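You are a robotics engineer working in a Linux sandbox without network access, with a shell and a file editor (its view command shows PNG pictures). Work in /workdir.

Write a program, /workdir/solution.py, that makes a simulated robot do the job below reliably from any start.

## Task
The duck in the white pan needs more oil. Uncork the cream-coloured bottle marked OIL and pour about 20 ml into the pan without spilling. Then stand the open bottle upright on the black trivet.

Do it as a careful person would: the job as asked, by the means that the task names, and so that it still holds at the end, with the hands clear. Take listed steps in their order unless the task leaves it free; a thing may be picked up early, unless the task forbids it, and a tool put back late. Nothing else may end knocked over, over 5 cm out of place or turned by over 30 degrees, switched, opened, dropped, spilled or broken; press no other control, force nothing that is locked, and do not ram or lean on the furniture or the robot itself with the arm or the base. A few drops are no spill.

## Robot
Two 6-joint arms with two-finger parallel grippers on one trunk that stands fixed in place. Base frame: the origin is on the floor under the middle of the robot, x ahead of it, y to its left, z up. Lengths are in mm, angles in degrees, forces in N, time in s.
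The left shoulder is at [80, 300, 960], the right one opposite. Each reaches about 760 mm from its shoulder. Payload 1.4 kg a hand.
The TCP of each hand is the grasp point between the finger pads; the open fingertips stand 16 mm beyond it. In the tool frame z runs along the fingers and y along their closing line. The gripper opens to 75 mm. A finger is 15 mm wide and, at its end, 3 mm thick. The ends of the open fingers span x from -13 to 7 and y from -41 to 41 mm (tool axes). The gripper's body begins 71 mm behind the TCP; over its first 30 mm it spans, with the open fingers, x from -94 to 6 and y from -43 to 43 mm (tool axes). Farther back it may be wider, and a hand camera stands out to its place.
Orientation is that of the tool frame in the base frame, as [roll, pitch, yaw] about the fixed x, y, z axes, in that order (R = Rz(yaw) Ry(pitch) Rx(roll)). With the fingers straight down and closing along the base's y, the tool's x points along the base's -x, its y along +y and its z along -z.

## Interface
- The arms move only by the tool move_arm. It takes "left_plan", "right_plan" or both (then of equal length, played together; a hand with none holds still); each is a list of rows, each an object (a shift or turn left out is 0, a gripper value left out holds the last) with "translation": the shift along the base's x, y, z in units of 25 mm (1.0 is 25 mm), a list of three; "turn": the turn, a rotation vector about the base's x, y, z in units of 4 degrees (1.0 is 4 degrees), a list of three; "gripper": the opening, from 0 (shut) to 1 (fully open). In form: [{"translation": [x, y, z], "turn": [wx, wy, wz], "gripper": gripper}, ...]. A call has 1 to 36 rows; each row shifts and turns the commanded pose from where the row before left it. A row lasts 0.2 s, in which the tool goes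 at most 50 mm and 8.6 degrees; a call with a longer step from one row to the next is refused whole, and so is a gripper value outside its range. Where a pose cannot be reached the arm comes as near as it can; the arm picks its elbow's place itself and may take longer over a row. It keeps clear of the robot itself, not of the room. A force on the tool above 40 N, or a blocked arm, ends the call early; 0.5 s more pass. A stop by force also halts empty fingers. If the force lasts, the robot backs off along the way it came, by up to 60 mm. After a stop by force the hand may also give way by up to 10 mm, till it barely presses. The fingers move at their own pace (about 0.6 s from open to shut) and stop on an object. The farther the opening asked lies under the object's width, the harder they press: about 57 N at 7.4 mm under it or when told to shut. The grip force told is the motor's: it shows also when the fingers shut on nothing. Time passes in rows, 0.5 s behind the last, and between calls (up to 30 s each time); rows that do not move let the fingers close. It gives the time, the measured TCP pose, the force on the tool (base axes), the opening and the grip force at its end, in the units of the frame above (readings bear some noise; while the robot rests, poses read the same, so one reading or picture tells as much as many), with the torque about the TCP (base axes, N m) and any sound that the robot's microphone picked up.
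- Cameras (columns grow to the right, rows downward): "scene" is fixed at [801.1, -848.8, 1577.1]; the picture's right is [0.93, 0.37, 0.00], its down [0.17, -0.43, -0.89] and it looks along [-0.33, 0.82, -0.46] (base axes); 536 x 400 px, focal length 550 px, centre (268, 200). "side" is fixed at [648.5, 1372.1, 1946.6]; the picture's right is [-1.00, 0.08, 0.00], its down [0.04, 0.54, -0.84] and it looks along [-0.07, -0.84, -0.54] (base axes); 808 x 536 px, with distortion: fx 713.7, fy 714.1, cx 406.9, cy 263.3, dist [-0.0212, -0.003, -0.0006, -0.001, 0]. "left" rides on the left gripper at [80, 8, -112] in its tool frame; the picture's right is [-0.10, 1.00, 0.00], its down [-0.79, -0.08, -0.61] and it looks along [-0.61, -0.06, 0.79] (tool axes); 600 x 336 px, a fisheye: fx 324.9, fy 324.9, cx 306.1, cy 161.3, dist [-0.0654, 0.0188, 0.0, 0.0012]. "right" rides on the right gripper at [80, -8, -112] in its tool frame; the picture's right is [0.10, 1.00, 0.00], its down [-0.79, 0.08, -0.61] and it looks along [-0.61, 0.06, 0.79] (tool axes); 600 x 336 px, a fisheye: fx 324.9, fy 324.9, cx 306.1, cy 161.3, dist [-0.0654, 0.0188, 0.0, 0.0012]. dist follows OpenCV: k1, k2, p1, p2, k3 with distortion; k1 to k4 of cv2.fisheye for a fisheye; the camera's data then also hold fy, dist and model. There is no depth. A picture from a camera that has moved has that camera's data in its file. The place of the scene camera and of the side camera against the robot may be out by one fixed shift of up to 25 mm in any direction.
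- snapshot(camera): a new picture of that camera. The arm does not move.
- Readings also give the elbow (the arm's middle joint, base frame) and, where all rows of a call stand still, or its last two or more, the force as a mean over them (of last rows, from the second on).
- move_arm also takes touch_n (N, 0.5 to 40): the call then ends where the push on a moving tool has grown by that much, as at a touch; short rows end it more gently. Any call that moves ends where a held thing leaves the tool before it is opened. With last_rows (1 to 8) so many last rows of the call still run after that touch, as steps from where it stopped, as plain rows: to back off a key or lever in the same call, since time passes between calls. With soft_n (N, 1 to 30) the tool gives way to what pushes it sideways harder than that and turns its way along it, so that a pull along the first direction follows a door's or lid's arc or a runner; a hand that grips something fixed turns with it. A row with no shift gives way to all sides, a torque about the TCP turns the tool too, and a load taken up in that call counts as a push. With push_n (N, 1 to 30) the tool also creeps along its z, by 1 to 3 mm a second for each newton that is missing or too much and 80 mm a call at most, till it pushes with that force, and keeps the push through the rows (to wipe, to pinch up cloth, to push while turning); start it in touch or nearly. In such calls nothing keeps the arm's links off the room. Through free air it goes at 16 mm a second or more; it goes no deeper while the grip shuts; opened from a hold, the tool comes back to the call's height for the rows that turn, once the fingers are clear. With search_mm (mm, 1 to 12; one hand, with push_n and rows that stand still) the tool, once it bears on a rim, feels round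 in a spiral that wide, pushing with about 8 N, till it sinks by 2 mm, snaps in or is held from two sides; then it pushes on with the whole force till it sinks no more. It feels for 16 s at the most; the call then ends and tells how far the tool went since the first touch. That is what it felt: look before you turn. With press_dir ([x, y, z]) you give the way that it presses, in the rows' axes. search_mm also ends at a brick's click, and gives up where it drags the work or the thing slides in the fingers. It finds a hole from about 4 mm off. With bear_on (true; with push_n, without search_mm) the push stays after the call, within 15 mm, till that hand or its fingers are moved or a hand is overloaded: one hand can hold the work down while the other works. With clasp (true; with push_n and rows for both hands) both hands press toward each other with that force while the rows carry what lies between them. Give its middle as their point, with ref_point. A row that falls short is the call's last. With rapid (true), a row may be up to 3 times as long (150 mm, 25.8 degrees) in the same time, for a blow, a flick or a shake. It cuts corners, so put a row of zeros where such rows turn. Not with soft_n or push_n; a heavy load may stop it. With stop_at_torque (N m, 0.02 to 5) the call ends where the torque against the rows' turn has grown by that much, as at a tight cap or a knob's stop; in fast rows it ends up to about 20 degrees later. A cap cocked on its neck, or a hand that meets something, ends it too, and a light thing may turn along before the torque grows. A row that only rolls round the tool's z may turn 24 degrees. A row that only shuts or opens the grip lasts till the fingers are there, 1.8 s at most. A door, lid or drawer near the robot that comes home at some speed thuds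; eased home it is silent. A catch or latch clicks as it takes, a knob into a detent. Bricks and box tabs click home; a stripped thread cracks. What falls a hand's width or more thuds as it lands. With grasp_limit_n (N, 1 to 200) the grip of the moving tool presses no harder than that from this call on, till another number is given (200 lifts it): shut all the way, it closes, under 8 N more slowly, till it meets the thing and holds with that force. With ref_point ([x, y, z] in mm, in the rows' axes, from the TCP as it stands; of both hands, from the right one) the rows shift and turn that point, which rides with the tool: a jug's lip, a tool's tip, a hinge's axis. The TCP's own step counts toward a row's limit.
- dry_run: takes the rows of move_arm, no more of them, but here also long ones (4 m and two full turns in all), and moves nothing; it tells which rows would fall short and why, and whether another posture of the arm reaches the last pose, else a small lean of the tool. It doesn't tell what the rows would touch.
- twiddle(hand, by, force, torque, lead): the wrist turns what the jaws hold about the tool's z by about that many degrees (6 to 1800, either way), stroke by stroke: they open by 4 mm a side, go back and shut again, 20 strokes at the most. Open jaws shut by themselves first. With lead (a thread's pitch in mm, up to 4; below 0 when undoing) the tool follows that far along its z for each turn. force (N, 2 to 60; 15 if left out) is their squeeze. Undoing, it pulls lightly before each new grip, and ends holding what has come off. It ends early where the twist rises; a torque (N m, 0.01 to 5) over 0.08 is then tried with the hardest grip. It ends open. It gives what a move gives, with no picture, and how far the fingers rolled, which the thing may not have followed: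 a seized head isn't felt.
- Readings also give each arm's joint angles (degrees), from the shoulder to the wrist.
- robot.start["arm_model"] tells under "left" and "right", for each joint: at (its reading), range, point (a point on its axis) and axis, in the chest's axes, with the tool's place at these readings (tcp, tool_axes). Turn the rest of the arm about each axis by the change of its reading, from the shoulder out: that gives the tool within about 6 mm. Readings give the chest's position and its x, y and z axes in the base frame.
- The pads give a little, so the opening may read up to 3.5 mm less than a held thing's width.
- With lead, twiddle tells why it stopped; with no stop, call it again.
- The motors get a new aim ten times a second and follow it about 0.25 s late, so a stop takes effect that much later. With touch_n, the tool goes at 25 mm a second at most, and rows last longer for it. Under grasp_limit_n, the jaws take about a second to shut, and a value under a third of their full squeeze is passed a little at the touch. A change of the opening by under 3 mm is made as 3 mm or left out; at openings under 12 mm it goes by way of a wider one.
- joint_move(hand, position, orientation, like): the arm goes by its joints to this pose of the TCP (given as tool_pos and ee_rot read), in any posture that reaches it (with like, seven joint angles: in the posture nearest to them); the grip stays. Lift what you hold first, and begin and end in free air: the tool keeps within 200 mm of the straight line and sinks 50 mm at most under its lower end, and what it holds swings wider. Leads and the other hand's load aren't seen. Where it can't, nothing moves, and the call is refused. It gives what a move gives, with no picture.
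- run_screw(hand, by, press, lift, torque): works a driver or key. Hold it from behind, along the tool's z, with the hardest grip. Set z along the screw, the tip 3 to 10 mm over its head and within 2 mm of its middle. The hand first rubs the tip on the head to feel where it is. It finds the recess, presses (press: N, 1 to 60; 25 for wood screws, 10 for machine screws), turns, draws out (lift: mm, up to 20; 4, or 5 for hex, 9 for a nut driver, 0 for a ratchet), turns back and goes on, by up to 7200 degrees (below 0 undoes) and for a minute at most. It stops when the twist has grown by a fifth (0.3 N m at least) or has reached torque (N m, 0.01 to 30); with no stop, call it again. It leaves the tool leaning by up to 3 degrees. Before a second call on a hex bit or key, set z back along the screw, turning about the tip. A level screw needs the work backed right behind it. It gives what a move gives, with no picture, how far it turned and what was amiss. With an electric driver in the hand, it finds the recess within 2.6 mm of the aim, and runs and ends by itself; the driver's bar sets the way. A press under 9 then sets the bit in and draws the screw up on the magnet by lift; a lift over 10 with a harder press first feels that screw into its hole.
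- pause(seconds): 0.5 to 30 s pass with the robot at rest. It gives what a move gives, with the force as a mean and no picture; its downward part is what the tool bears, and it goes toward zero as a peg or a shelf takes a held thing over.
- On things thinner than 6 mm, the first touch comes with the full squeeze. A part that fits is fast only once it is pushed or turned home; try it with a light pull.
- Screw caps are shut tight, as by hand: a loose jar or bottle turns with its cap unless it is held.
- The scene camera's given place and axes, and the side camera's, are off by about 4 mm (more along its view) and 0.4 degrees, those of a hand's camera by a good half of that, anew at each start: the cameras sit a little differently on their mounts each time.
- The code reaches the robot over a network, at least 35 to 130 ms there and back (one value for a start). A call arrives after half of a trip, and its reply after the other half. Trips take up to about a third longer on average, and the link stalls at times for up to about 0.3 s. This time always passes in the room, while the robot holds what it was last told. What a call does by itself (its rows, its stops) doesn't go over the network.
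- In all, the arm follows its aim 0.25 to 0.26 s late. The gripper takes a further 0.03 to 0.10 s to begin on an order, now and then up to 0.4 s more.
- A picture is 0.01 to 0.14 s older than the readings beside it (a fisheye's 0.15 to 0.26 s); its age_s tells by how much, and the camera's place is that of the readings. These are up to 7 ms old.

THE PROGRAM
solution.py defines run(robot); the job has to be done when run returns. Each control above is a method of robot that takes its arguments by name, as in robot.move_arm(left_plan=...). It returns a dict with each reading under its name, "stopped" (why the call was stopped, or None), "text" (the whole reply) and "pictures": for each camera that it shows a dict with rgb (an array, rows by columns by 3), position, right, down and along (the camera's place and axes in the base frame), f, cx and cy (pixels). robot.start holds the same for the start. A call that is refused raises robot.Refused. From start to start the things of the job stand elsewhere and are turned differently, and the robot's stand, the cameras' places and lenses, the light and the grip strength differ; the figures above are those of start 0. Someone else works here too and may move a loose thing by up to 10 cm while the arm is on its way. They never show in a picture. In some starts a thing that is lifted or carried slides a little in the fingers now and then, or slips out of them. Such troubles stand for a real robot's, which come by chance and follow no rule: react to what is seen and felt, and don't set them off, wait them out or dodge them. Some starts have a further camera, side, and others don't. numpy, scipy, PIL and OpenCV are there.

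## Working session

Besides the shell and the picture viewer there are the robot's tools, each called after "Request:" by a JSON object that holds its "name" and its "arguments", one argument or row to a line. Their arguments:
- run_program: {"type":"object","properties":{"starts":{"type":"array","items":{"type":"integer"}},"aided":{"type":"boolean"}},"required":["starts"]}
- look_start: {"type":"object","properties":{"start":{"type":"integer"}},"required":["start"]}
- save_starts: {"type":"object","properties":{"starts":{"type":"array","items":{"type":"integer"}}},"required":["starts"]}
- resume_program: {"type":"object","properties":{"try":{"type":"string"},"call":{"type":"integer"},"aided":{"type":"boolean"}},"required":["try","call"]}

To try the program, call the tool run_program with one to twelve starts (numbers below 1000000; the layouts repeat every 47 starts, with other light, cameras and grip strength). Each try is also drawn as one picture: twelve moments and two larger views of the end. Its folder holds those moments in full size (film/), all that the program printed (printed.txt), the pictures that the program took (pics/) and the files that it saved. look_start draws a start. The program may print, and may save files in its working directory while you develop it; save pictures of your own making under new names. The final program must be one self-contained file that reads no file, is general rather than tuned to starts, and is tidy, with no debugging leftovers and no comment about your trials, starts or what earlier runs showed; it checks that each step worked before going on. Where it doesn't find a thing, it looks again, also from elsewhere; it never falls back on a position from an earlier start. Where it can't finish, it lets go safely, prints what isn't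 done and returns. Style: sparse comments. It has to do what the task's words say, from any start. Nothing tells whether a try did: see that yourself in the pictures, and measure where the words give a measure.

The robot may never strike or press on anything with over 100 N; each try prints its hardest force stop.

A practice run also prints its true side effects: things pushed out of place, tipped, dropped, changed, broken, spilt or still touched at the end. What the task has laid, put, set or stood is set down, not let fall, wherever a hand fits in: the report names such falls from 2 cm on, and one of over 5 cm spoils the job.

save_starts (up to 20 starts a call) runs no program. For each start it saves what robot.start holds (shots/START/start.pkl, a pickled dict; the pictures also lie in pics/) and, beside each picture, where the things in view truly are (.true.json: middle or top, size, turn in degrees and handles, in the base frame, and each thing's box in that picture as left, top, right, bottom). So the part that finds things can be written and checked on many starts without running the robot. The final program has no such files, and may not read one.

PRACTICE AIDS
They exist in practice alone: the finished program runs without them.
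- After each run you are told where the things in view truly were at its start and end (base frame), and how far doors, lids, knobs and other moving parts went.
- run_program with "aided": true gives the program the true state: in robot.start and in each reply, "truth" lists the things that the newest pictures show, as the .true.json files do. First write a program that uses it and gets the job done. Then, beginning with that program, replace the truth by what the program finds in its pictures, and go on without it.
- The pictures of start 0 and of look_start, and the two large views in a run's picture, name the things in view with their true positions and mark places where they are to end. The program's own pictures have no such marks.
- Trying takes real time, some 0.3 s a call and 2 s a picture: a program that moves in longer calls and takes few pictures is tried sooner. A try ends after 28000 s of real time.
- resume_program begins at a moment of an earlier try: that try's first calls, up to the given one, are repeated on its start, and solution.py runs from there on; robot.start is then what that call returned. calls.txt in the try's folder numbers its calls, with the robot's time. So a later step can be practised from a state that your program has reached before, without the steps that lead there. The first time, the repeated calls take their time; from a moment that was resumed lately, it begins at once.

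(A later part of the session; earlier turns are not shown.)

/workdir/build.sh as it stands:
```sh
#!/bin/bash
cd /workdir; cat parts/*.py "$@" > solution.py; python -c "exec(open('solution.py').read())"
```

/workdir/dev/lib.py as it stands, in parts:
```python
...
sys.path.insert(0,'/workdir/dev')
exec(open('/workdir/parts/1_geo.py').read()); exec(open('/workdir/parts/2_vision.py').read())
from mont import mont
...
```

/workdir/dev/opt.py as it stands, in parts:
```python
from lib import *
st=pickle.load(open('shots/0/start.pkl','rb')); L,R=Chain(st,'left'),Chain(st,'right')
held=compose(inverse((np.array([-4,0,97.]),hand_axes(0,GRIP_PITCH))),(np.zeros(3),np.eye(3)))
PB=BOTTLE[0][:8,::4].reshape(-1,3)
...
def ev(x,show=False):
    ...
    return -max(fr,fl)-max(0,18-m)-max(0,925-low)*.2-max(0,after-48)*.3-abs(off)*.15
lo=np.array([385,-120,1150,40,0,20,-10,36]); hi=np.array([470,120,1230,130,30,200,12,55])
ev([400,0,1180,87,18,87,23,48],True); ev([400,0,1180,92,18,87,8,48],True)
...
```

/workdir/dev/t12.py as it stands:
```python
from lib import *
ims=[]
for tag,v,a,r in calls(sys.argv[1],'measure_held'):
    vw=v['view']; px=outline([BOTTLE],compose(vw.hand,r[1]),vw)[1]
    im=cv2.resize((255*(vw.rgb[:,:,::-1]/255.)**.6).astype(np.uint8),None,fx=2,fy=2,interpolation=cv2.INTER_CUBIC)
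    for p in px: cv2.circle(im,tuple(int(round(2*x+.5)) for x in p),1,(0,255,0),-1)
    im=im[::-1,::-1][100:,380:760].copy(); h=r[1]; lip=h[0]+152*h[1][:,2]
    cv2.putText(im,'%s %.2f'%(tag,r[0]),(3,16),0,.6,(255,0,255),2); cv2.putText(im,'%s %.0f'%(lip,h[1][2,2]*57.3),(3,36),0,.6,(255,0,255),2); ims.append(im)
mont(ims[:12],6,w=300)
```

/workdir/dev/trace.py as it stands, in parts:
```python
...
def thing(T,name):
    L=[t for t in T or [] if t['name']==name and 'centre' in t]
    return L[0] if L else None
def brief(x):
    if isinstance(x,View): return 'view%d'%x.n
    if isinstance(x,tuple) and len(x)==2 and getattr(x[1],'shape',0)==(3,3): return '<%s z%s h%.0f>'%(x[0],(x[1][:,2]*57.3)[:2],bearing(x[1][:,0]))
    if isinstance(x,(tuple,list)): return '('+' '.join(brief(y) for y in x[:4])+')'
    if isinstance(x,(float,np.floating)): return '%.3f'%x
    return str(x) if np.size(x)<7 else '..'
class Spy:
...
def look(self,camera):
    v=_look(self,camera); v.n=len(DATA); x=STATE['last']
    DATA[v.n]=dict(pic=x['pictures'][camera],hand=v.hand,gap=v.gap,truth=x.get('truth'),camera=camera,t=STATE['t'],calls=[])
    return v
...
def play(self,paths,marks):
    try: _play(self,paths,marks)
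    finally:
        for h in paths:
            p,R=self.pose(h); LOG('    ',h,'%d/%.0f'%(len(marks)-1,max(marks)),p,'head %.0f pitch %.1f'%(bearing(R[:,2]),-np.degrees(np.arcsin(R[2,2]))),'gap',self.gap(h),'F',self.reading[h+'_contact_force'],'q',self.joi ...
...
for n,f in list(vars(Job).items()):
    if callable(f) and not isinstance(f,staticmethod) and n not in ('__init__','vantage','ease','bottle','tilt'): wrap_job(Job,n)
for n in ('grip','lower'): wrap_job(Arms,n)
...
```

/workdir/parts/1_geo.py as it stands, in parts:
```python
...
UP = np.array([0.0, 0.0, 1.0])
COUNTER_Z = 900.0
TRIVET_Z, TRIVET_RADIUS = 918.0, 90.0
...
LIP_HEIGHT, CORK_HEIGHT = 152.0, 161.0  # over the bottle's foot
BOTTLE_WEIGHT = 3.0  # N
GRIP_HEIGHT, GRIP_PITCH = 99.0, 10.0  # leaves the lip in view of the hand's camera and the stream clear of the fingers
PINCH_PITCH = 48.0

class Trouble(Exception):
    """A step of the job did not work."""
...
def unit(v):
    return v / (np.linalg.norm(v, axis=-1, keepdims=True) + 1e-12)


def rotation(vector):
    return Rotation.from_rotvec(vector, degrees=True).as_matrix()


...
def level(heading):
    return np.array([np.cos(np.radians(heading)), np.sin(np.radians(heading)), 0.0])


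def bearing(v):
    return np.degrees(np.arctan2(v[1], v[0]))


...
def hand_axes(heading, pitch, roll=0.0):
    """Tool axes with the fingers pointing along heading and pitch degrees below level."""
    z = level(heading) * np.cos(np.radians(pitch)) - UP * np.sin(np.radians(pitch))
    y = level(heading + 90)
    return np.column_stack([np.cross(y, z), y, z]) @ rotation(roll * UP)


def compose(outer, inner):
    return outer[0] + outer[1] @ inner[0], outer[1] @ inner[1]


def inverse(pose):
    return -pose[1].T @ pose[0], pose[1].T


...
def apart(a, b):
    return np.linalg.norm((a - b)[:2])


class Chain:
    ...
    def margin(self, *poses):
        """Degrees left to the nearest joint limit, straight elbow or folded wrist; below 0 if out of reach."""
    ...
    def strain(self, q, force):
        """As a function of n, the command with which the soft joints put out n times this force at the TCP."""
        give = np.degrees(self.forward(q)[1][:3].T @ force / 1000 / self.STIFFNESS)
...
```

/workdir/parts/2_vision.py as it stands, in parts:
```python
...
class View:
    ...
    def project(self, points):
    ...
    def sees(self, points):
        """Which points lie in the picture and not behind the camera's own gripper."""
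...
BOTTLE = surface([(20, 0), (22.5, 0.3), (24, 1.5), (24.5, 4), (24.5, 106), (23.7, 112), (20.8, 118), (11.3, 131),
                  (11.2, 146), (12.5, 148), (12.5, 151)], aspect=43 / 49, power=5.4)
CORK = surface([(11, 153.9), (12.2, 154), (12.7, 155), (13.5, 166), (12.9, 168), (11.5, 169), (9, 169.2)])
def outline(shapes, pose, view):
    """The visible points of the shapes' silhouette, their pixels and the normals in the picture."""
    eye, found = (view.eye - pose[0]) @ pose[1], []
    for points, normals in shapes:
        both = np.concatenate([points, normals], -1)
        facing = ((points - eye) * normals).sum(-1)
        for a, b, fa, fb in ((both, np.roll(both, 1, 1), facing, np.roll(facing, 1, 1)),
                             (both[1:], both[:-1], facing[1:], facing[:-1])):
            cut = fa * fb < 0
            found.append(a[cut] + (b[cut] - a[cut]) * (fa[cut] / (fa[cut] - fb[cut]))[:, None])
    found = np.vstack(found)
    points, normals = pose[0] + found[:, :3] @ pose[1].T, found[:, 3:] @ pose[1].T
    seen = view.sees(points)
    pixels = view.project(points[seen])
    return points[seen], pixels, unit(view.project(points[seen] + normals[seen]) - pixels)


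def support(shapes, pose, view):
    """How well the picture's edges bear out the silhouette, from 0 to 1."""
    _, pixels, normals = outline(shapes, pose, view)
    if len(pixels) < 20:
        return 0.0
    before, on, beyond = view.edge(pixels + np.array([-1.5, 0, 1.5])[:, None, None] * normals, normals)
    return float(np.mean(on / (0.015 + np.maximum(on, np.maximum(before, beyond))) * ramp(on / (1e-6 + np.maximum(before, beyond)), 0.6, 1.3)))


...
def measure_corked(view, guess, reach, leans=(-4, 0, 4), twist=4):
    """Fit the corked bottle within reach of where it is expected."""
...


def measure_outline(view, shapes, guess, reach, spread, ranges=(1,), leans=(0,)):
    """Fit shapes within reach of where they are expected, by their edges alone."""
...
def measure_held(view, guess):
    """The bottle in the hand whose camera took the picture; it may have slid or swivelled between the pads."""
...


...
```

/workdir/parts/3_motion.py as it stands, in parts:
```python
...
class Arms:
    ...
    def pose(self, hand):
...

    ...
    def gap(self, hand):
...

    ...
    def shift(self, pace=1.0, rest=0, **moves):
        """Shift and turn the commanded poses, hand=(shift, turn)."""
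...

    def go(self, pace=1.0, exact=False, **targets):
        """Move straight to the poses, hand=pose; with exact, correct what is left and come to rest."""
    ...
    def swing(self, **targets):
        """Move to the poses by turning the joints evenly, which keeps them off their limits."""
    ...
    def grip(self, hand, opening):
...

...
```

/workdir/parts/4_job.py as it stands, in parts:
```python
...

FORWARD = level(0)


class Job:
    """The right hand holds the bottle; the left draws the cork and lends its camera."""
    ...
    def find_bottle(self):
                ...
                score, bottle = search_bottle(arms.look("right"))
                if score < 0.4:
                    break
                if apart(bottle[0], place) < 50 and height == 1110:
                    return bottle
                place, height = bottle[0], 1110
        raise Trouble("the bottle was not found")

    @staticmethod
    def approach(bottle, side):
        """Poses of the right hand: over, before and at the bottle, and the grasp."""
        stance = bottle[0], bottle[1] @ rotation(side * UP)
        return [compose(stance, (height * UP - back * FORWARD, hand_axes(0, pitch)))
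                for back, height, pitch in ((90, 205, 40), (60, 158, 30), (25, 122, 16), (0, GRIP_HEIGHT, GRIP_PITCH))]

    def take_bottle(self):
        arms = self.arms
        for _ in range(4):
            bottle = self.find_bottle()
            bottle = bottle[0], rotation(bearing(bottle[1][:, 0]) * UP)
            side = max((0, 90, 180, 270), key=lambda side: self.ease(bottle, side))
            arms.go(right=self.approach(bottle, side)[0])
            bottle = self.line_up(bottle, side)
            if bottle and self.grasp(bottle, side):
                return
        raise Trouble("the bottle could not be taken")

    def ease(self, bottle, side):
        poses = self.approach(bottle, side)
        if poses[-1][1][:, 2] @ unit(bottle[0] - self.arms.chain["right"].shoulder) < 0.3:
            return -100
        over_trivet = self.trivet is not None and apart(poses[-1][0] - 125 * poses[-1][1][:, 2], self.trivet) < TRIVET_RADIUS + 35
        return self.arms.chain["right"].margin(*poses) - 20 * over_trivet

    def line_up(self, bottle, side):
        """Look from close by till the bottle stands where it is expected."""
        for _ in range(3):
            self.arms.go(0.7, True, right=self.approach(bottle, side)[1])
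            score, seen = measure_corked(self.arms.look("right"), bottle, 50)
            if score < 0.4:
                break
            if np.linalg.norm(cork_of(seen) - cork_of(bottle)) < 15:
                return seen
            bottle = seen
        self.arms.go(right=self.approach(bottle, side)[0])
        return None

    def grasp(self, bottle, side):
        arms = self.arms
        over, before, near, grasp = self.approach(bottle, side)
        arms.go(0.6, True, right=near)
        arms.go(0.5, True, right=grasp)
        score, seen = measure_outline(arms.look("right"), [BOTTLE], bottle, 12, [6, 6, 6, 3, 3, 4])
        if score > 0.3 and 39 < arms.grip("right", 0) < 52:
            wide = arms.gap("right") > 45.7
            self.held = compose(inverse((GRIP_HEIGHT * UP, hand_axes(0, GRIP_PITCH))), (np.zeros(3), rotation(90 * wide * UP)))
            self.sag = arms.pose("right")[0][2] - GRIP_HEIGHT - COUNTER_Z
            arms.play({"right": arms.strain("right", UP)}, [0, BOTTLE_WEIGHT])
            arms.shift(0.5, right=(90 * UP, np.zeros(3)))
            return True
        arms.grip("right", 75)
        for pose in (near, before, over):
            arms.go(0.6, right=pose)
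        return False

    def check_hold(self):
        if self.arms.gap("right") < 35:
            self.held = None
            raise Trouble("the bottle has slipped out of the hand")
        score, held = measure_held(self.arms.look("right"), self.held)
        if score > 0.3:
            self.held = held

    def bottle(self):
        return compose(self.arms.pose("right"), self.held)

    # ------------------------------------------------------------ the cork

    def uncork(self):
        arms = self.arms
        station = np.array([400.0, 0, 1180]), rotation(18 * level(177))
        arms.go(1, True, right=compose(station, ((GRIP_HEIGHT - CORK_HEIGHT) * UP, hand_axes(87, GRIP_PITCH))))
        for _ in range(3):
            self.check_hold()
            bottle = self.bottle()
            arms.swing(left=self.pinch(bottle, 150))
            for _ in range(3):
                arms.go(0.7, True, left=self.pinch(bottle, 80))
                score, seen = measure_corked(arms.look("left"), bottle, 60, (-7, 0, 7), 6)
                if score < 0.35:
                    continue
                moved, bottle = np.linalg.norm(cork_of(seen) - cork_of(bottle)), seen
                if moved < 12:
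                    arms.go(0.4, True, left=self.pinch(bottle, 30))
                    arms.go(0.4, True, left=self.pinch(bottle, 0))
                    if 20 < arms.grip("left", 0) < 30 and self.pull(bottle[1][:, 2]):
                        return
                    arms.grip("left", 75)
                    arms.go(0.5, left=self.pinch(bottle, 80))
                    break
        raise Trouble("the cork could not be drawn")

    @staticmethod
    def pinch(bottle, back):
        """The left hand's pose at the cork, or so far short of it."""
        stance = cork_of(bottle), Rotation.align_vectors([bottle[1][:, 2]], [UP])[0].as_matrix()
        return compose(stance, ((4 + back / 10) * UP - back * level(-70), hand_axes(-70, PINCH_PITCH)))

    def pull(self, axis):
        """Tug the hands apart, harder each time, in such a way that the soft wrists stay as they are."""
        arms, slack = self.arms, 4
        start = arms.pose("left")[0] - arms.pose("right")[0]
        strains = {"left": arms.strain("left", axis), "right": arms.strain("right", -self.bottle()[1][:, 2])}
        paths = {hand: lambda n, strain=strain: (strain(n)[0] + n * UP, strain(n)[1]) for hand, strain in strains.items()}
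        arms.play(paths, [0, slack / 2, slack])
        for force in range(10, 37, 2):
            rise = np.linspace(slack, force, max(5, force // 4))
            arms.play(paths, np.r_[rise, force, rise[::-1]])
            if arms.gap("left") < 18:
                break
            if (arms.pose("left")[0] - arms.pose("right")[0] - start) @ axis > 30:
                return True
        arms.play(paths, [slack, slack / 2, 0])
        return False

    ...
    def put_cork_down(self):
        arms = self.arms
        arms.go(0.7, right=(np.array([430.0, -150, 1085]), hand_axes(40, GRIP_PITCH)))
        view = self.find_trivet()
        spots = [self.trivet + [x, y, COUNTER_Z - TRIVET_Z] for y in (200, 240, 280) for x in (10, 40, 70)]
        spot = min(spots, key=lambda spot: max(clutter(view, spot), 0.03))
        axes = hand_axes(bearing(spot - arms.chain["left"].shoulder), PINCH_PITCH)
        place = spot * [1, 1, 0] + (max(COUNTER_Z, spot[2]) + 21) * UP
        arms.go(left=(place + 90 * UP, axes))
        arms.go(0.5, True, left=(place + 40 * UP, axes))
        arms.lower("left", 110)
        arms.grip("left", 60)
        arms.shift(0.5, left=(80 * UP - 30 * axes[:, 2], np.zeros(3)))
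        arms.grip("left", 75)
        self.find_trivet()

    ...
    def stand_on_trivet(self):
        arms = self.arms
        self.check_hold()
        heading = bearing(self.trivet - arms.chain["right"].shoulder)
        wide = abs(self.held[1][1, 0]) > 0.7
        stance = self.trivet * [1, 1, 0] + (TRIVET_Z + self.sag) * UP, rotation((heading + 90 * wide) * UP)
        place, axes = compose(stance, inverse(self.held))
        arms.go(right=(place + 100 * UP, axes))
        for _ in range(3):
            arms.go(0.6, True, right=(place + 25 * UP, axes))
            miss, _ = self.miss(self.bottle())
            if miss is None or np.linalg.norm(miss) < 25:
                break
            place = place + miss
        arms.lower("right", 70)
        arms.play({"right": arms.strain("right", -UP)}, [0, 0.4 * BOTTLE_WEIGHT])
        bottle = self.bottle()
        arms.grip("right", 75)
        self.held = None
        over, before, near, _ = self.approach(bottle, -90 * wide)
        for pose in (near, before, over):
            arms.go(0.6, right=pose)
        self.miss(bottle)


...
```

View /workdir/dev/v.png

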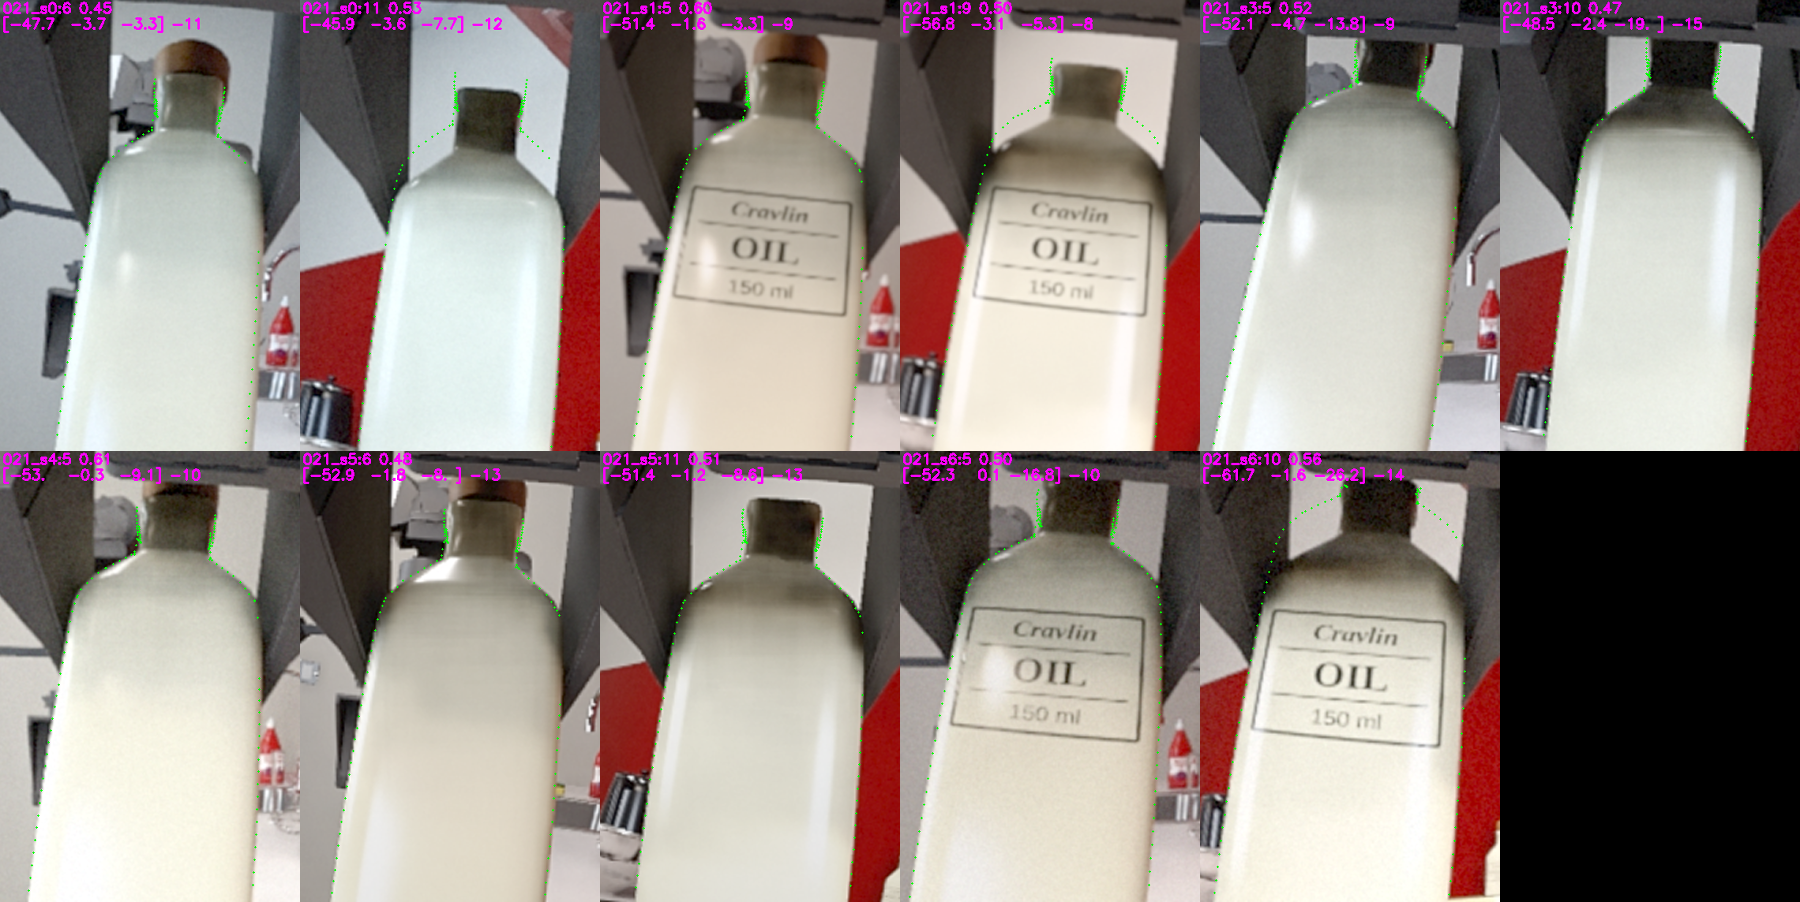

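```bash
cd /workdir && python - <<'EOF'
p='parts/2_vision.py'; s=open(p).read()
s=s.replace("(11.2, 146), (12.5, 148), (12.5, 151)], aspect","(11.2, 146), (12.5, 148), (12.5, 151), (12, 151.8), (10.5, 152)], aspect")
old=s[s.index("    seen = view.sees(points)\n    pixels = view.project(points[seen])"):s.index("def support")]
new='''    seen = view.sees(points)
    points, normals = points[seen], normals[seen]
    pixels = view.project(points)
    cell = 1.5 * view.focal[0] / np.linalg.norm(pose[0] + 100 * pose[1][:, 2] - view.eye)
    _, kept = np.unique((pixels // cell) @ [1, 4096], return_index=True)
    return points[kept], pixels[kept], unit(view.project(points[kept] + normals[kept]) - pixels[kept])


'''
s=s.replace(old,new); open(p,'w').write(s)
p='dev/t12.py'; s=open(p).read()
s=s.replace("    vw=v['view'];","    t=time.time(); r=measure_held(v['view'],a[0]); print(time.time()-t)\n    vw=v['view'];")
open(p,'w').write(s)
EOF
python dev/t12.py '021*' | tail -1
```

```text
0.23345327377319336
```

View /workdir/dev/v.png

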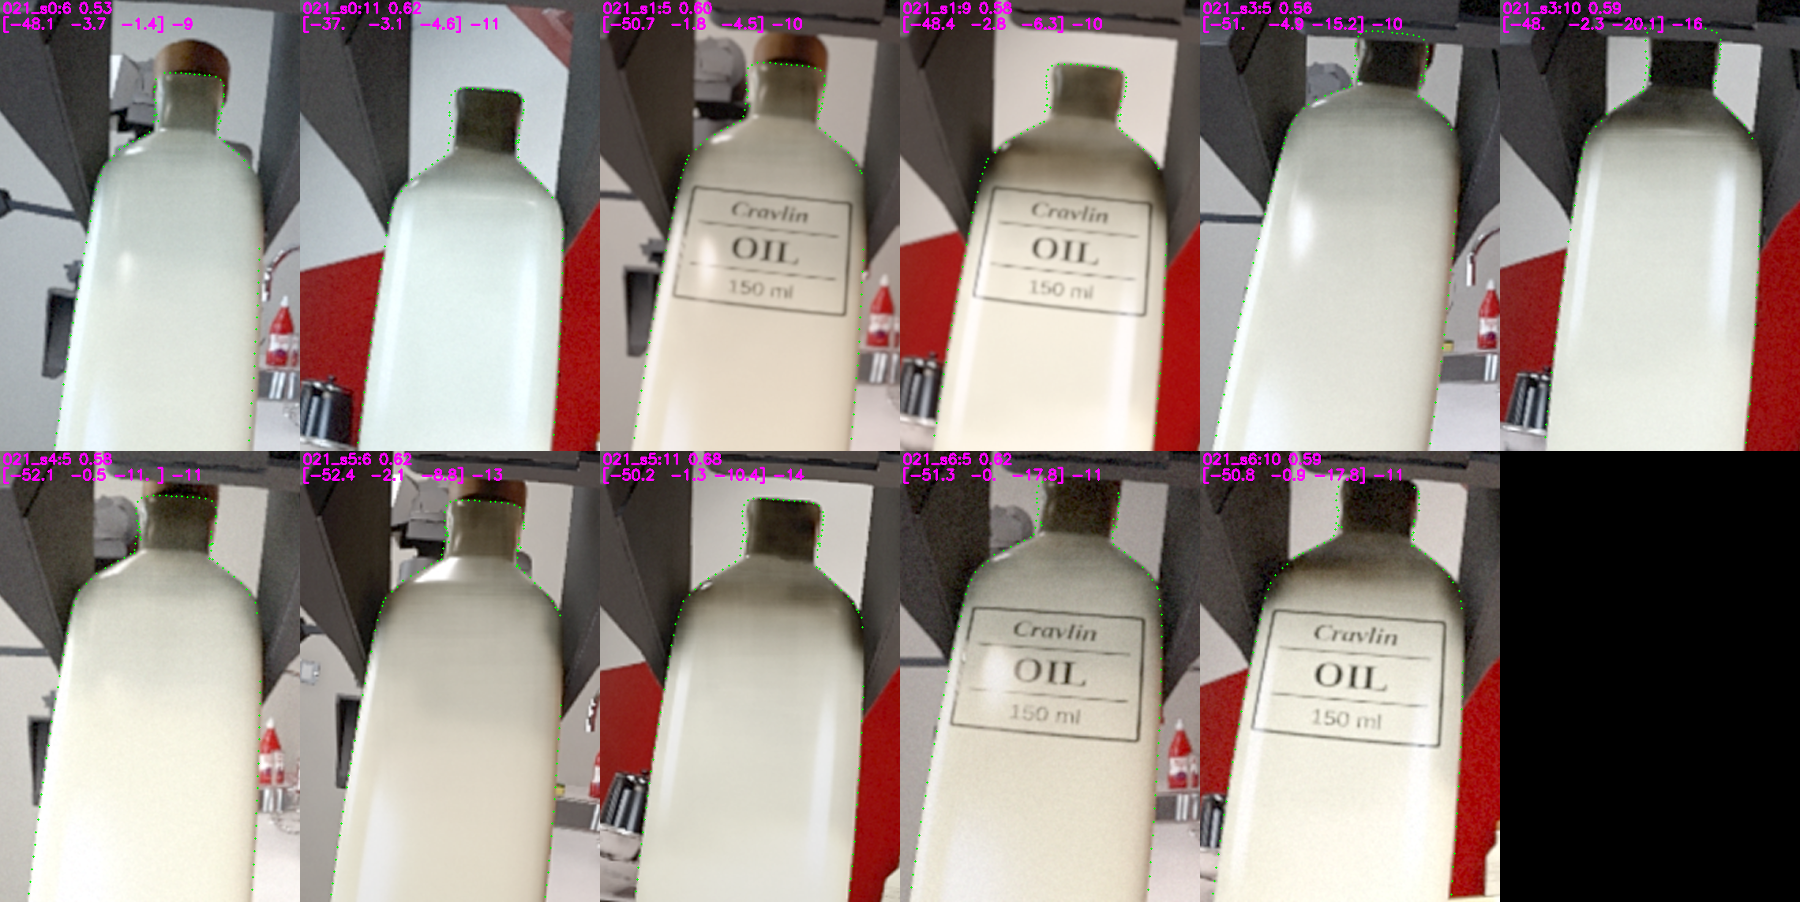

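```bash
cd /workdir && python - <<'EOF'
p='parts/1_geo.py'; s=open(p).read()
s=s.replace("GRIP_HEIGHT, GRIP_PITCH = 99.0, 10.0  # leaves the lip in view of the hand's camera and the stream clear of the fingers\nPINCH_PITCH = 48.0",
"# Grips on the standing bottle: (TCP short of its axis, TCP over its foot, pitch of the fingers).\nGRIP = 6.0, 98.0, 10.0  # leaves the lip in view of the hand's camera\nPINCH = 7.0, 170.0, 42.0  # on the cork, clear of the lip and of the other hand")
s=s.replace('''def compose(outer''','''def hold(back, height, pitch, heading=0.0):
    """The hand's pose in the frame of a standing thing."""
    return height * UP - back * level(heading), hand_axes(heading, pitch)


def compose(outer''')
open(p,'w').write(s)

p='parts/4_job.py'; s=open(p).read()
old=s[s.index('    @staticmethod\n    def approach'):s.index('    def pull(self, axis):')]
new='''    @staticmethod
    def approach(bottle, side):
        """Poses of the right hand: over, before, near and round the bottle."""
        return [compose(bottle, hold(*stage, side)) for stage in ((90, 205, 40), (62, 158, 30), (30, 122, 16), GRIP)]

    def home_in(self, hand, bottle, aim, measure, tolerance):
        """Move to aim(bottle) and look, till the hand is where it should be; gives the bottle as last seen."""
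        for attempt in range(4):
            self.arms.go(0.6, True, **{hand: aim(bottle)})
            score, bottle = measure(self.arms.look(hand), bottle)
            if score < 0.35:
                break
            if np.linalg.norm(aim(bottle)[0] - self.arms.pose(hand)[0]) < tolerance + 1.5 * attempt:
                return bottle
        return None

    def take_bottle(self):
        for _ in range(4):
            place, axes = self.find_bottle()
            bottle = place, rotation(bearing(axes[:, 0]) * UP)
            if self.grasp(bottle, max((0, 90, 180, 270), key=lambda side: self.ease(bottle, side))):
                return
        raise Trouble("the bottle could not be taken")

    def ease(self, bottle, side):
        poses = self.approach(bottle, side)
        if poses[-1][1][:, 2] @ unit(bottle[0] - self.arms.chain["right"].shoulder) < 0.3:
            return -100
        over_trivet = self.trivet is not None and apart(poses[-1][0] - 125 * poses[-1][1][:, 2], self.trivet) < TRIVET_RADIUS + 35
        return self.arms.chain["right"].margin(*poses) - 20 * over_trivet

    def grasp(self, bottle, side):
        arms = self.arms
        way_out = self.approach(bottle, side)[:1]
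        arms.go(right=way_out[0])
        bottle = self.home_in("right", bottle, lambda b: self.approach(b, side)[1], lambda v, b: measure_corked(v, b, 50), 15)
        if bottle:
            way_out = self.approach(bottle, side)[2::-1]
            arms.go(0.6, True, right=way_out[0])
            bottle = self.home_in("right", bottle, lambda b: self.approach(b, side)[3],
                                  lambda v, b: measure_outline(v, [BOTTLE], b, 12, [8, 8, 8, 2, 2, 2], (0.94, 1, 1.06)), 4)
        if bottle and 39 < arms.grip("right", 0) < 52:
            self.held = inverse(hold(*GRIP, 90 * (arms.gap("right") > 45.7)))
            self.check_hold()
            self.stance = self.bottle()
            arms.play({"right": arms.strain("right", UP)}, [0, BOTTLE_WEIGHT])
            arms.shift(0.5, right=(90 * UP, np.zeros(3)))
            return True
        arms.grip("right", 75)
        for pose in way_out:
            arms.go(0.6, right=pose)
        return False

    def check_hold(self):
        if self.arms.gap("right") < 35:
            self.held = None
            raise Trouble("the bottle has slipped out of the hand")
        score, held = measure_held(self.arms.look("right"), self.held)
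        if score > 0.35:
            self.held = held

    def bottle(self):
        return compose(self.arms.pose("right"), self.held)

    def facing(self):
        """The heading of the right hand in the frame of the bottle that it holds."""
        return bearing(self.held[1][2])

    # ------------------------------------------------------------ the cork

    def uncork(self):
        arms = self.arms
        station = np.array([400.0, -90, 1172]), rotation(29 * level(235))
        arms.go(1, True, right=compose(station, hold(GRIP[0], GRIP[1] - CORK_HEIGHT, GRIP[2], 94)))
        for _ in range(3):
            self.check_hold()
            if self.pinch() and self.pull():
                return
        raise Trouble("the cork could not be drawn")

    def pinch(self):
        """Take hold of the cork, with the left hand squarely opposite the right."""
        arms, bottle = self.arms, self.bottle()
        opposite = self.facing() + 180

        def aim(back):
            return lambda bottle: compose(bottle, hold(PINCH[0] + back, PINCH[1] + back / 8, PINCH[2], opposite))

        arms.grip("left", 75)
        arms.swing(left=aim(150)(bottle))
        for back, reach, leans, tolerance in ((80, 60, (-7, 0, 7), 12), (25, 24, (0,), 12), (0, 16, (0,), 4)):
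            bottle = bottle and self.home_in("left", bottle, aim(back), lambda v, b: measure_corked(v, b, reach, leans, 1), tolerance)
        self.cork = bottle and compose(inverse(arms.pose("left")), bottle)
        return bottle and 20 < arms.grip("left", 0) < 30

'''
s=s.replace(old,new)
s=s.replace("def pull(self, axis):","def pull(self):")
s=s.replace('''        arms, slack = self.arms, 4
''','''        arms, slack = self.arms, 4
        axis = compose(arms.pose("left"), self.cork)[1][:, 2]
''')
s=s.replace("hand_axes(40, GRIP_PITCH)","hand_axes(40, GRIP[2])").replace("np.array([430.0, -150, 1085])","np.array([430.0, -190, 1085])")
s=s.replace("PINCH_PITCH","PINCH[2] + 2").replace("spot[2]) + 21)","spot[2]) + 28)")
old=s[s.index('        heading = bearing(self.trivet - arms.chain["right"].shoulder)'):s.index('        arms.go(right=(place + 100 * UP, axes))')]
new='''        turn = bearing(self.trivet - arms.chain["right"].shoulder) - bearing(self.stance[1] @ self.held[1][2])
        stance = self.trivet * [1, 1, 0] + (TRIVET_Z + self.stance[0][2] - COUNTER_Z) * UP, rotation(turn * UP) @ self.stance[1]
        place, axes = compose(stance, inverse(self.held))
'''
s=s.replace(old,new)
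s=s.replace('''        bottle = self.bottle()
        arms.grip("right", 75)
        self.held = None
        over, before, near, _ = self.approach(bottle, -90 * wide)
        for pose in (near, before, over):
''','''        bottle, side = self.bottle(), self.facing()
        arms.grip("right", 75)
        self.held = None
        for pose in self.approach(bottle, side)[2::-1]:
''')
s=s.replace("FORWARD = level(0)\n\n\n","")
open(p,'w').write(s)
p='dev/trace.py'; s=open(p).read()
s=s.replace("'bottle','tilt')","'bottle','tilt','facing')").replace("    return str(x) if np.size(x)<7","    if callable(x): return ''\n    return str(x) if np.size(x)<7")
open(p,'w').write(s)
EOF
./build.sh dev/trace.py; cat > dev/t13.py <<'EOF'
exec(open('/workdir/dev/opt.py').read().split("lo=np.array")[0].replace("held=compose(inverse((np.array([-4,0,97.]),hand_axes(0,GRIP_PITCH))),(np.zeros(3),np.eye(3)))","held=inverse(hold(*GRIP))"))
ev([400,-90,1172,94,29,145,0,42],True)
EOF
cd dev; sed -i "s#'shots/0#'/workdir/shots/0#" opt.py; python t13.py
```

```text
[ 400  -90 1172   94   29  145    0   42] fric 3.7 3.2 margin 19 low 922 after 42 [ 10.   10.9  75.5  67.9  30.1 -85.9] [ 42.   11.   72.8  30.3  61.1 -36.1]
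```

Request:
{"name": "run_program", "arguments": {
  "starts": [4,5,7,8],
  "aided": true
}}

```text
start 4: the program ran to its end; ended at 68 s after 65 calls; force stops 0; side effects: oil is still touched; picture: runs/023_start4/film.png
truly, at the start (base frame, mm): oil bottle middle [451.0, -75.0, 976.0], turned 77.0 degrees; shallow casserole pan middle [770.0, 40.0, 934.0], turned -90.0 degrees; trivet top [476.0, 121.0, 918.0], turned 66.0 degrees; trivet middle [476.0, 121.0, 909.0], turned 66.0 degrees; hob power key middle [624.0, 160.0, 905.0], slid to -0.0 (shut 0.0, open 2.0); minus key middle [624.0, 115.0, 905.0], slid to -0.0 (shut 0.0, open 2.0); cork stopper middle [451.0, -75.0, 1055.0], turned 77.0 degrees; plus key middle [624.0, 75.0, 905.0], slid to -0.0 (shut 0.0, open 2.0); duck piece middle [668.0, 104.0, 924.0], turned -90.0 degrees; duck piece middle [698.0, 143.0, 924.0], turned -90.0 degrees; slotted turner middle [758.0, 367.0, 916.0], turned -2.0 degrees; duck piece middle [691.0, 106.0, 920.0], turned -90.0 degrees
truly, at the end (base frame, mm): oil bottle middle [437.0, -137.0, 1087.0], turned 93.0 degrees; shallow casserole pan middle [770.0, 40.0, 934.0], turned -90.0 degrees; trivet top [476.0, 121.0, 918.0], turned 66.0 degrees; cork stopper middle [409.0, -114.0, 1158.0], turned 93.0 degrees; right zone key middle [624.0, -100.0, 905.0], slid to -0.0 (shut 0.0, open 2.0); middle zone key middle [624.0, -45.0, 905.0], slid to -0.0 (shut 0.0, open 2.0); trivet middle [476.0, 121.0, 909.0], turned 66.0 degrees; left zone key middle [624.0, 10.0, 905.0], slid to -0.0 (shut 0.0, open 2.0); duck piece middle [680.0, -40.0, 921.0], turned -90.0 degrees; duck piece middle [665.0, 14.0, 921.0], turned -90.0 degrees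; duck piece middle [704.0, -58.0, 924.0], turned -90.0 degrees; plus key middle [624.0, 75.0, 905.0], slid to -0.0 (shut 0.0, open 2.0); duck piece middle [690.0, -4.0, 923.0], turned -90.0 degrees; duck piece middle [704.0, -20.0, 920.0], turned -90.0 degrees; duck piece middle [720.0, -68.0, 921.0], turned -90.0 degrees; duck piece middle [685.0, 43.0, 919.0], turned -90.0 degrees
truly, parts that move: hob power key slides from 0 (shut) to 2 (open) mm: -0 at the start, -0 to -0 on the way, -0 at the end; minus key slides from 0 (shut) to 2 (open) mm: -0 at the start, -0 to -0 on the way, -0 at the end; plus key slides from 0 (shut) to 2 (open) mm: -0 at the start, -0 to -0 on the way, -0 at the end; right zone key slides from 0 (shut) to 2 (open) mm: -0 at the start, -0 to -0 on the way, -0 at the end; middle zone key slides from 0 (shut) to 2 (open) mm: -0 at the start, -0 to -0 on the way, -0 at the end; left zone key slides from 0 (shut) to 2 (open) mm: -0 at the start, -0 to -0 on the way, -0 at the end
Not done: the cork could not be drawn

start 5: the program ran to its end; ended at 70 s after 68 calls; force stops 0; side effects: oil is still touched; picture: runs/023_start5/film.png
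truly, at the start (base frame, mm): oil bottle middle [514.0, -132.0, 976.0], turned 63.0 degrees; shallow casserole pan middle [770.0, -60.0, 934.0], turned -90.0 degrees; trivet top [460.0, 27.0, 918.0], turned -108.0 degrees; trivet middle [460.0, 27.0, 909.0], turned -108.0 degrees; hob power key middle [624.0, 60.0, 905.0], slid to -0.0 (shut 0.0, open 2.0); cork stopper middle [514.0, -132.0, 1055.0], turned 63.0 degrees; top drawer unit drawer middle [640.0, 400.0, 777.0], slid to 0.0 (shut 0.0, open 635.0); slotted turner middle [758.0, 267.0, 916.0], turned -2.0 degrees; minus key middle [624.0, 15.0, 905.0], slid to -0.0 (shut 0.0, open 2.0); steel mixing bowl middle [715.0, 450.0, 950.0], turned -90.0 degrees
truly, at the end (base frame, mm): oil bottle middle [438.0, -107.0, 1099.0], turned 92.0 degrees; shallow casserole pan middle [770.0, -60.0, 934.0], turned -90.0 degrees; trivet top [460.0, 27.0, 918.0], turned -108.0 degrees; cork stopper middle [399.0, -84.0, 1164.0], turned 92.0 degrees; trivet middle [460.0, 27.0, 909.0], turned -108.0 degrees; left zone key middle [624.0, -90.0, 905.0], slid to -0.0 (shut 0.0, open 2.0); middle zone key middle [624.0, -145.0, 905.0], slid to -0.0 (shut 0.0, open 2.0); plus key middle [624.0, -25.0, 905.0], slid to -0.0 (shut 0.0, open 2.0); right zone key middle [624.0, -200.0, 905.0], slid to -0.0 (shut 0.0, open 2.0); duck piece middle [665.0, -86.0, 921.0], turned -90.0 degrees; minus key middle [624.0, 15.0, 905.0], slid to -0.0 (shut 0.0, open 2.0); duck piece middle [680.0, -140.0, 921.0], turned -90.0 degrees; duck piece middle [685.0, -57.0, 919.0], turned -90.0 degrees; duck piece middle [690.0, -104.0, 923.0], turned -90.0 degrees; duck piece middle [668.0, 4.0, 924.0], turned -90.0 degrees; hob power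 key middle [624.0, 60.0, 905.0], slid to -0.0 (shut 0.0, open 2.0)
truly, parts that move: hob power key slides from 0 (shut) to 2 (open) mm: -0 at the start, -0 to -0 on the way, -0 at the end; top drawer unit drawer slides from 0 (shut) to 635 (open) mm: 0 at the start, 0 to 0 on the way, 0 at the end; minus key slides from 0 (shut) to 2 (open) mm: -0 at the start, -0 to -0 on the way, -0 at the end; right zone key slides from 0 (shut) to 2 (open) mm: -0 at the start, -0 to -0 on the way, -0 at the end; middle zone key slides from 0 (shut) to 2 (open) mm: -0 at the start, -0 to -0 on the way, -0 at the end; left zone key slides from 0 (shut) to 2 (open) mm: -0 at the start, -0 to -0 on the way, -0 at the end; plus key slides from 0 (shut) to 2 (open) mm: -0 at the start, -0 to -0 on the way, -0 at the end
Not done: the cork could not be drawn

start 7: the program ran to its end; ended at 107 s after 87 calls; force stops 0; side effects: none; picture: runs/023_start7/film.png
truly, at the start (base frame, mm): oil bottle middle [422.0, -183.0, 976.0], turned 53.0 degrees; shallow casserole pan middle [820.0, -210.0, 934.0], turned -90.0 degrees; trivet top [482.0, 28.0, 918.0], turned -110.0 degrees; cork stopper middle [422.0, -183.0, 1055.0], turned 53.0 degrees; trivet middle [482.0, 28.0, 909.0], turned -110.0 degrees; middle zone key middle [674.0, -295.0, 905.0], slid to -0.0 (shut 0.0, open 2.0); right zone key middle [674.0, -350.0, 905.0], slid to -0.0 (shut 0.0, open 2.0); left zone key middle [674.0, -240.0, 905.0], slid to -0.0 (shut 0.0, open 2.0); plus key middle [674.0, -175.0, 905.0], slid to -0.0 (shut 0.0, open 2.0); minus key middle [674.0, -135.0, 905.0], slid to -0.0 (shut 0.0, open 2.0); top drawer unit drawer middle [690.0, 250.0, 777.0], slid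 to 0.0 (shut 0.0, open 635.0); duck piece middle [715.0, -236.0, 921.0], turned -90.0 degrees; hob power key middle [674.0, -90.0, 905.0], slid to -0.0 (shut 0.0, open 2.0); duck piece middle [730.0, -290.0, 921.0], turned -90.0 degrees; top pan drawer unit pan drawer middle [689.0, -450.0, 776.0], slid to 0.0 (shut 0.0, open 635.0); duck piece middle [735.0, -207.0, 919.0], turned -90.0 degrees
truly, at the end (base frame, mm): oil bottle middle [485.0, 27.0, 994.0], turned 37.0 degrees; shallow casserole pan middle [820.0, -210.0, 934.0], turned -90.0 degrees; trivet top [482.0, 28.0, 918.0], turned -110.0 degrees; trivet middle [482.0, 28.0, 909.0], turned -110.0 degrees; cork stopper middle [497.0, 229.0, 913.0], turned 167.0 degrees; hob power key middle [674.0, -90.0, 905.0], slid to -0.0 (shut 0.0, open 2.0); minus key middle [674.0, -135.0, 905.0], slid to -0.0 (shut 0.0, open 2.0); plus key middle [674.0, -175.0, 905.0], slid to -0.0 (shut 0.0, open 2.0); duck piece middle [718.0, -146.0, 924.0], turned -90.0 degrees; left zone key middle [674.0, -240.0, 905.0], slid to -0.0 (shut 0.0, open 2.0); duck piece middle [748.0, -107.0, 924.0], turned -90.0 degrees; duck piece middle [741.0, -144.0, 920.0], turned -90.0 degrees; duck piece middle [756.0, -134.0, 920.0], turned -90.0 degrees; duck piece middle [735.0, -207.0, 919.0], turned -90.0 degrees; duck piece middle [715.0, -236.0, 921.0], turned -90.0 degrees; duck piece middle [779.0, -98.0, 925.0], turned -90.0 degrees
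truly, parts that move: middle zone key slides from 0 (shut) to 2 (open) mm: -0 at the start, -0 to -0 on the way, -0 at the end; right zone key slides from 0 (shut) to 2 (open) mm: -0 at the start, -0 to -0 on the way, -0 at the end; left zone key slides from 0 (shut) to 2 (open) mm: -0 at the start, -0 to -0 on the way, -0 at the end; plus key slides from 0 (shut) to 2 (open) mm: -0 at the start, -0 to -0 on the way, -0 at the end; minus key slides from 0 (shut) to 2 (open) mm: -0 at the start, -0 to -0 on the way, -0 at the end; top drawer unit drawer slides from 0 (shut) to 635 (open) mm: 0 at the start, 0 to 0 on the way, 0 at the end; hob power key slides from 0 (shut) to 2 (open) mm: -0 at the start, -0 to -0 on the way, -0 at the end; top pan drawer unit pan drawer slides from 0 (shut) to 635 (open) mm: 0 at the start, 0 to 0 on the way, 0 at the end

start 8: the program ran to its end; ended at 123 s after 101 calls; force stops 0; side effects: none; picture: runs/023_start8/film.png
truly, at the start (base frame, mm): oil bottle middle [489.0, -33.0, 976.0], turned -16.0 degrees; shallow casserole pan middle [770.0, 40.0, 934.0], turned -90.0 degrees; trivet top [444.0, 206.0, 918.0], turned 116.0 degrees; trivet middle [444.0, 206.0, 909.0], turned 116.0 degrees; hob power key middle [624.0, 160.0, 905.0], slid to -0.0 (shut 0.0, open 2.0); cork stopper middle [489.0, -33.0, 1055.0], turned -16.0 degrees; minus key middle [624.0, 115.0, 905.0], slid to -0.0 (shut 0.0, open 2.0); plus key middle [624.0, 75.0, 905.0], slid to -0.0 (shut 0.0, open 2.0); duck piece middle [668.0, 104.0, 924.0], turned -90.0 degrees; duck piece middle [698.0, 143.0, 924.0], turned -90.0 degrees; slotted turner middle [758.0, 367.0, 916.0], turned -2.0 degrees; duck piece middle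 [691.0, 106.0, 920.0], turned -90.0 degrees; left zone key middle [624.0, 10.0, 905.0], slid to -0.0 (shut 0.0, open 2.0)
truly, at the end (base frame, mm): oil bottle middle [447.0, 208.0, 994.0], turned -37.0 degrees; shallow casserole pan middle [770.0, 40.0, 934.0], turned -90.0 degrees; trivet top [444.0, 206.0, 918.0], turned 116.0 degrees; trivet middle [444.0, 206.0, 909.0], turned 116.0 degrees; cork stopper middle [453.0, 415.0, 913.0], turned 108.0 degrees; minus key middle [624.0, 115.0, 905.0], slid to -0.0 (shut 0.0, open 2.0); hob power key middle [624.0, 160.0, 905.0], slid to -0.0 (shut 0.0, open 2.0); plus key middle [624.0, 75.0, 905.0], slid to -0.0 (shut 0.0, open 2.0); left zone key middle [624.0, 10.0, 905.0], slid to -0.0 (shut 0.0, open 2.0); duck piece middle [668.0, 104.0, 924.0], turned -90.0 degrees; duck piece middle [665.0, 14.0, 921.0], turned -90.0 degrees; middle zone key middle [624.0, -45.0, 905.0], slid to -0.0 (shut 0.0, open 2.0); duck piece middle [691.0, 106.0, 920.0], turned -90.0 degrees; duck piece middle [685.0, 43.0, 919.0], turned -90.0 degrees; duck piece middle [698.0, 143.0, 924.0], turned -90.0 degrees; duck piece middle [706.0, 116.0, 920.0], turned -90.0 degrees
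truly, parts that move: hob power key slides from 0 (shut) to 2 (open) mm: -0 at the start, -0 to -0 on the way, -0 at the end; minus key slides from 0 (shut) to 2 (open) mm: -0 at the start, -0 to -0 on the way, -0 at the end; plus key slides from 0 (shut) to 2 (open) mm: -0 at the start, -0 to -0 on the way, -0 at the end; left zone key slides from 0 (shut) to 2 (open) mm: -0 at the start, -0 to -0 on the way, -0 at the end; right zone key slides from 0 (shut) to 2 (open) mm: -0 at the start, -0 to -0 on the way, -0 at the end; middle zone key slides from 0 (shut) to 2 (open) mm: -0 at the start, -0 to -0 on the way, -0 at the end; top pan drawer unit pan drawer slides from 0 (shut) to 635 (open) mm: 0 at the start, 0 to 0 on the way, 0 at the end; top drawer unit drawer slides from 0 (shut) to 635 (open) mm: 0 at the start, 0 to 0 on the way, 0 at the end
```

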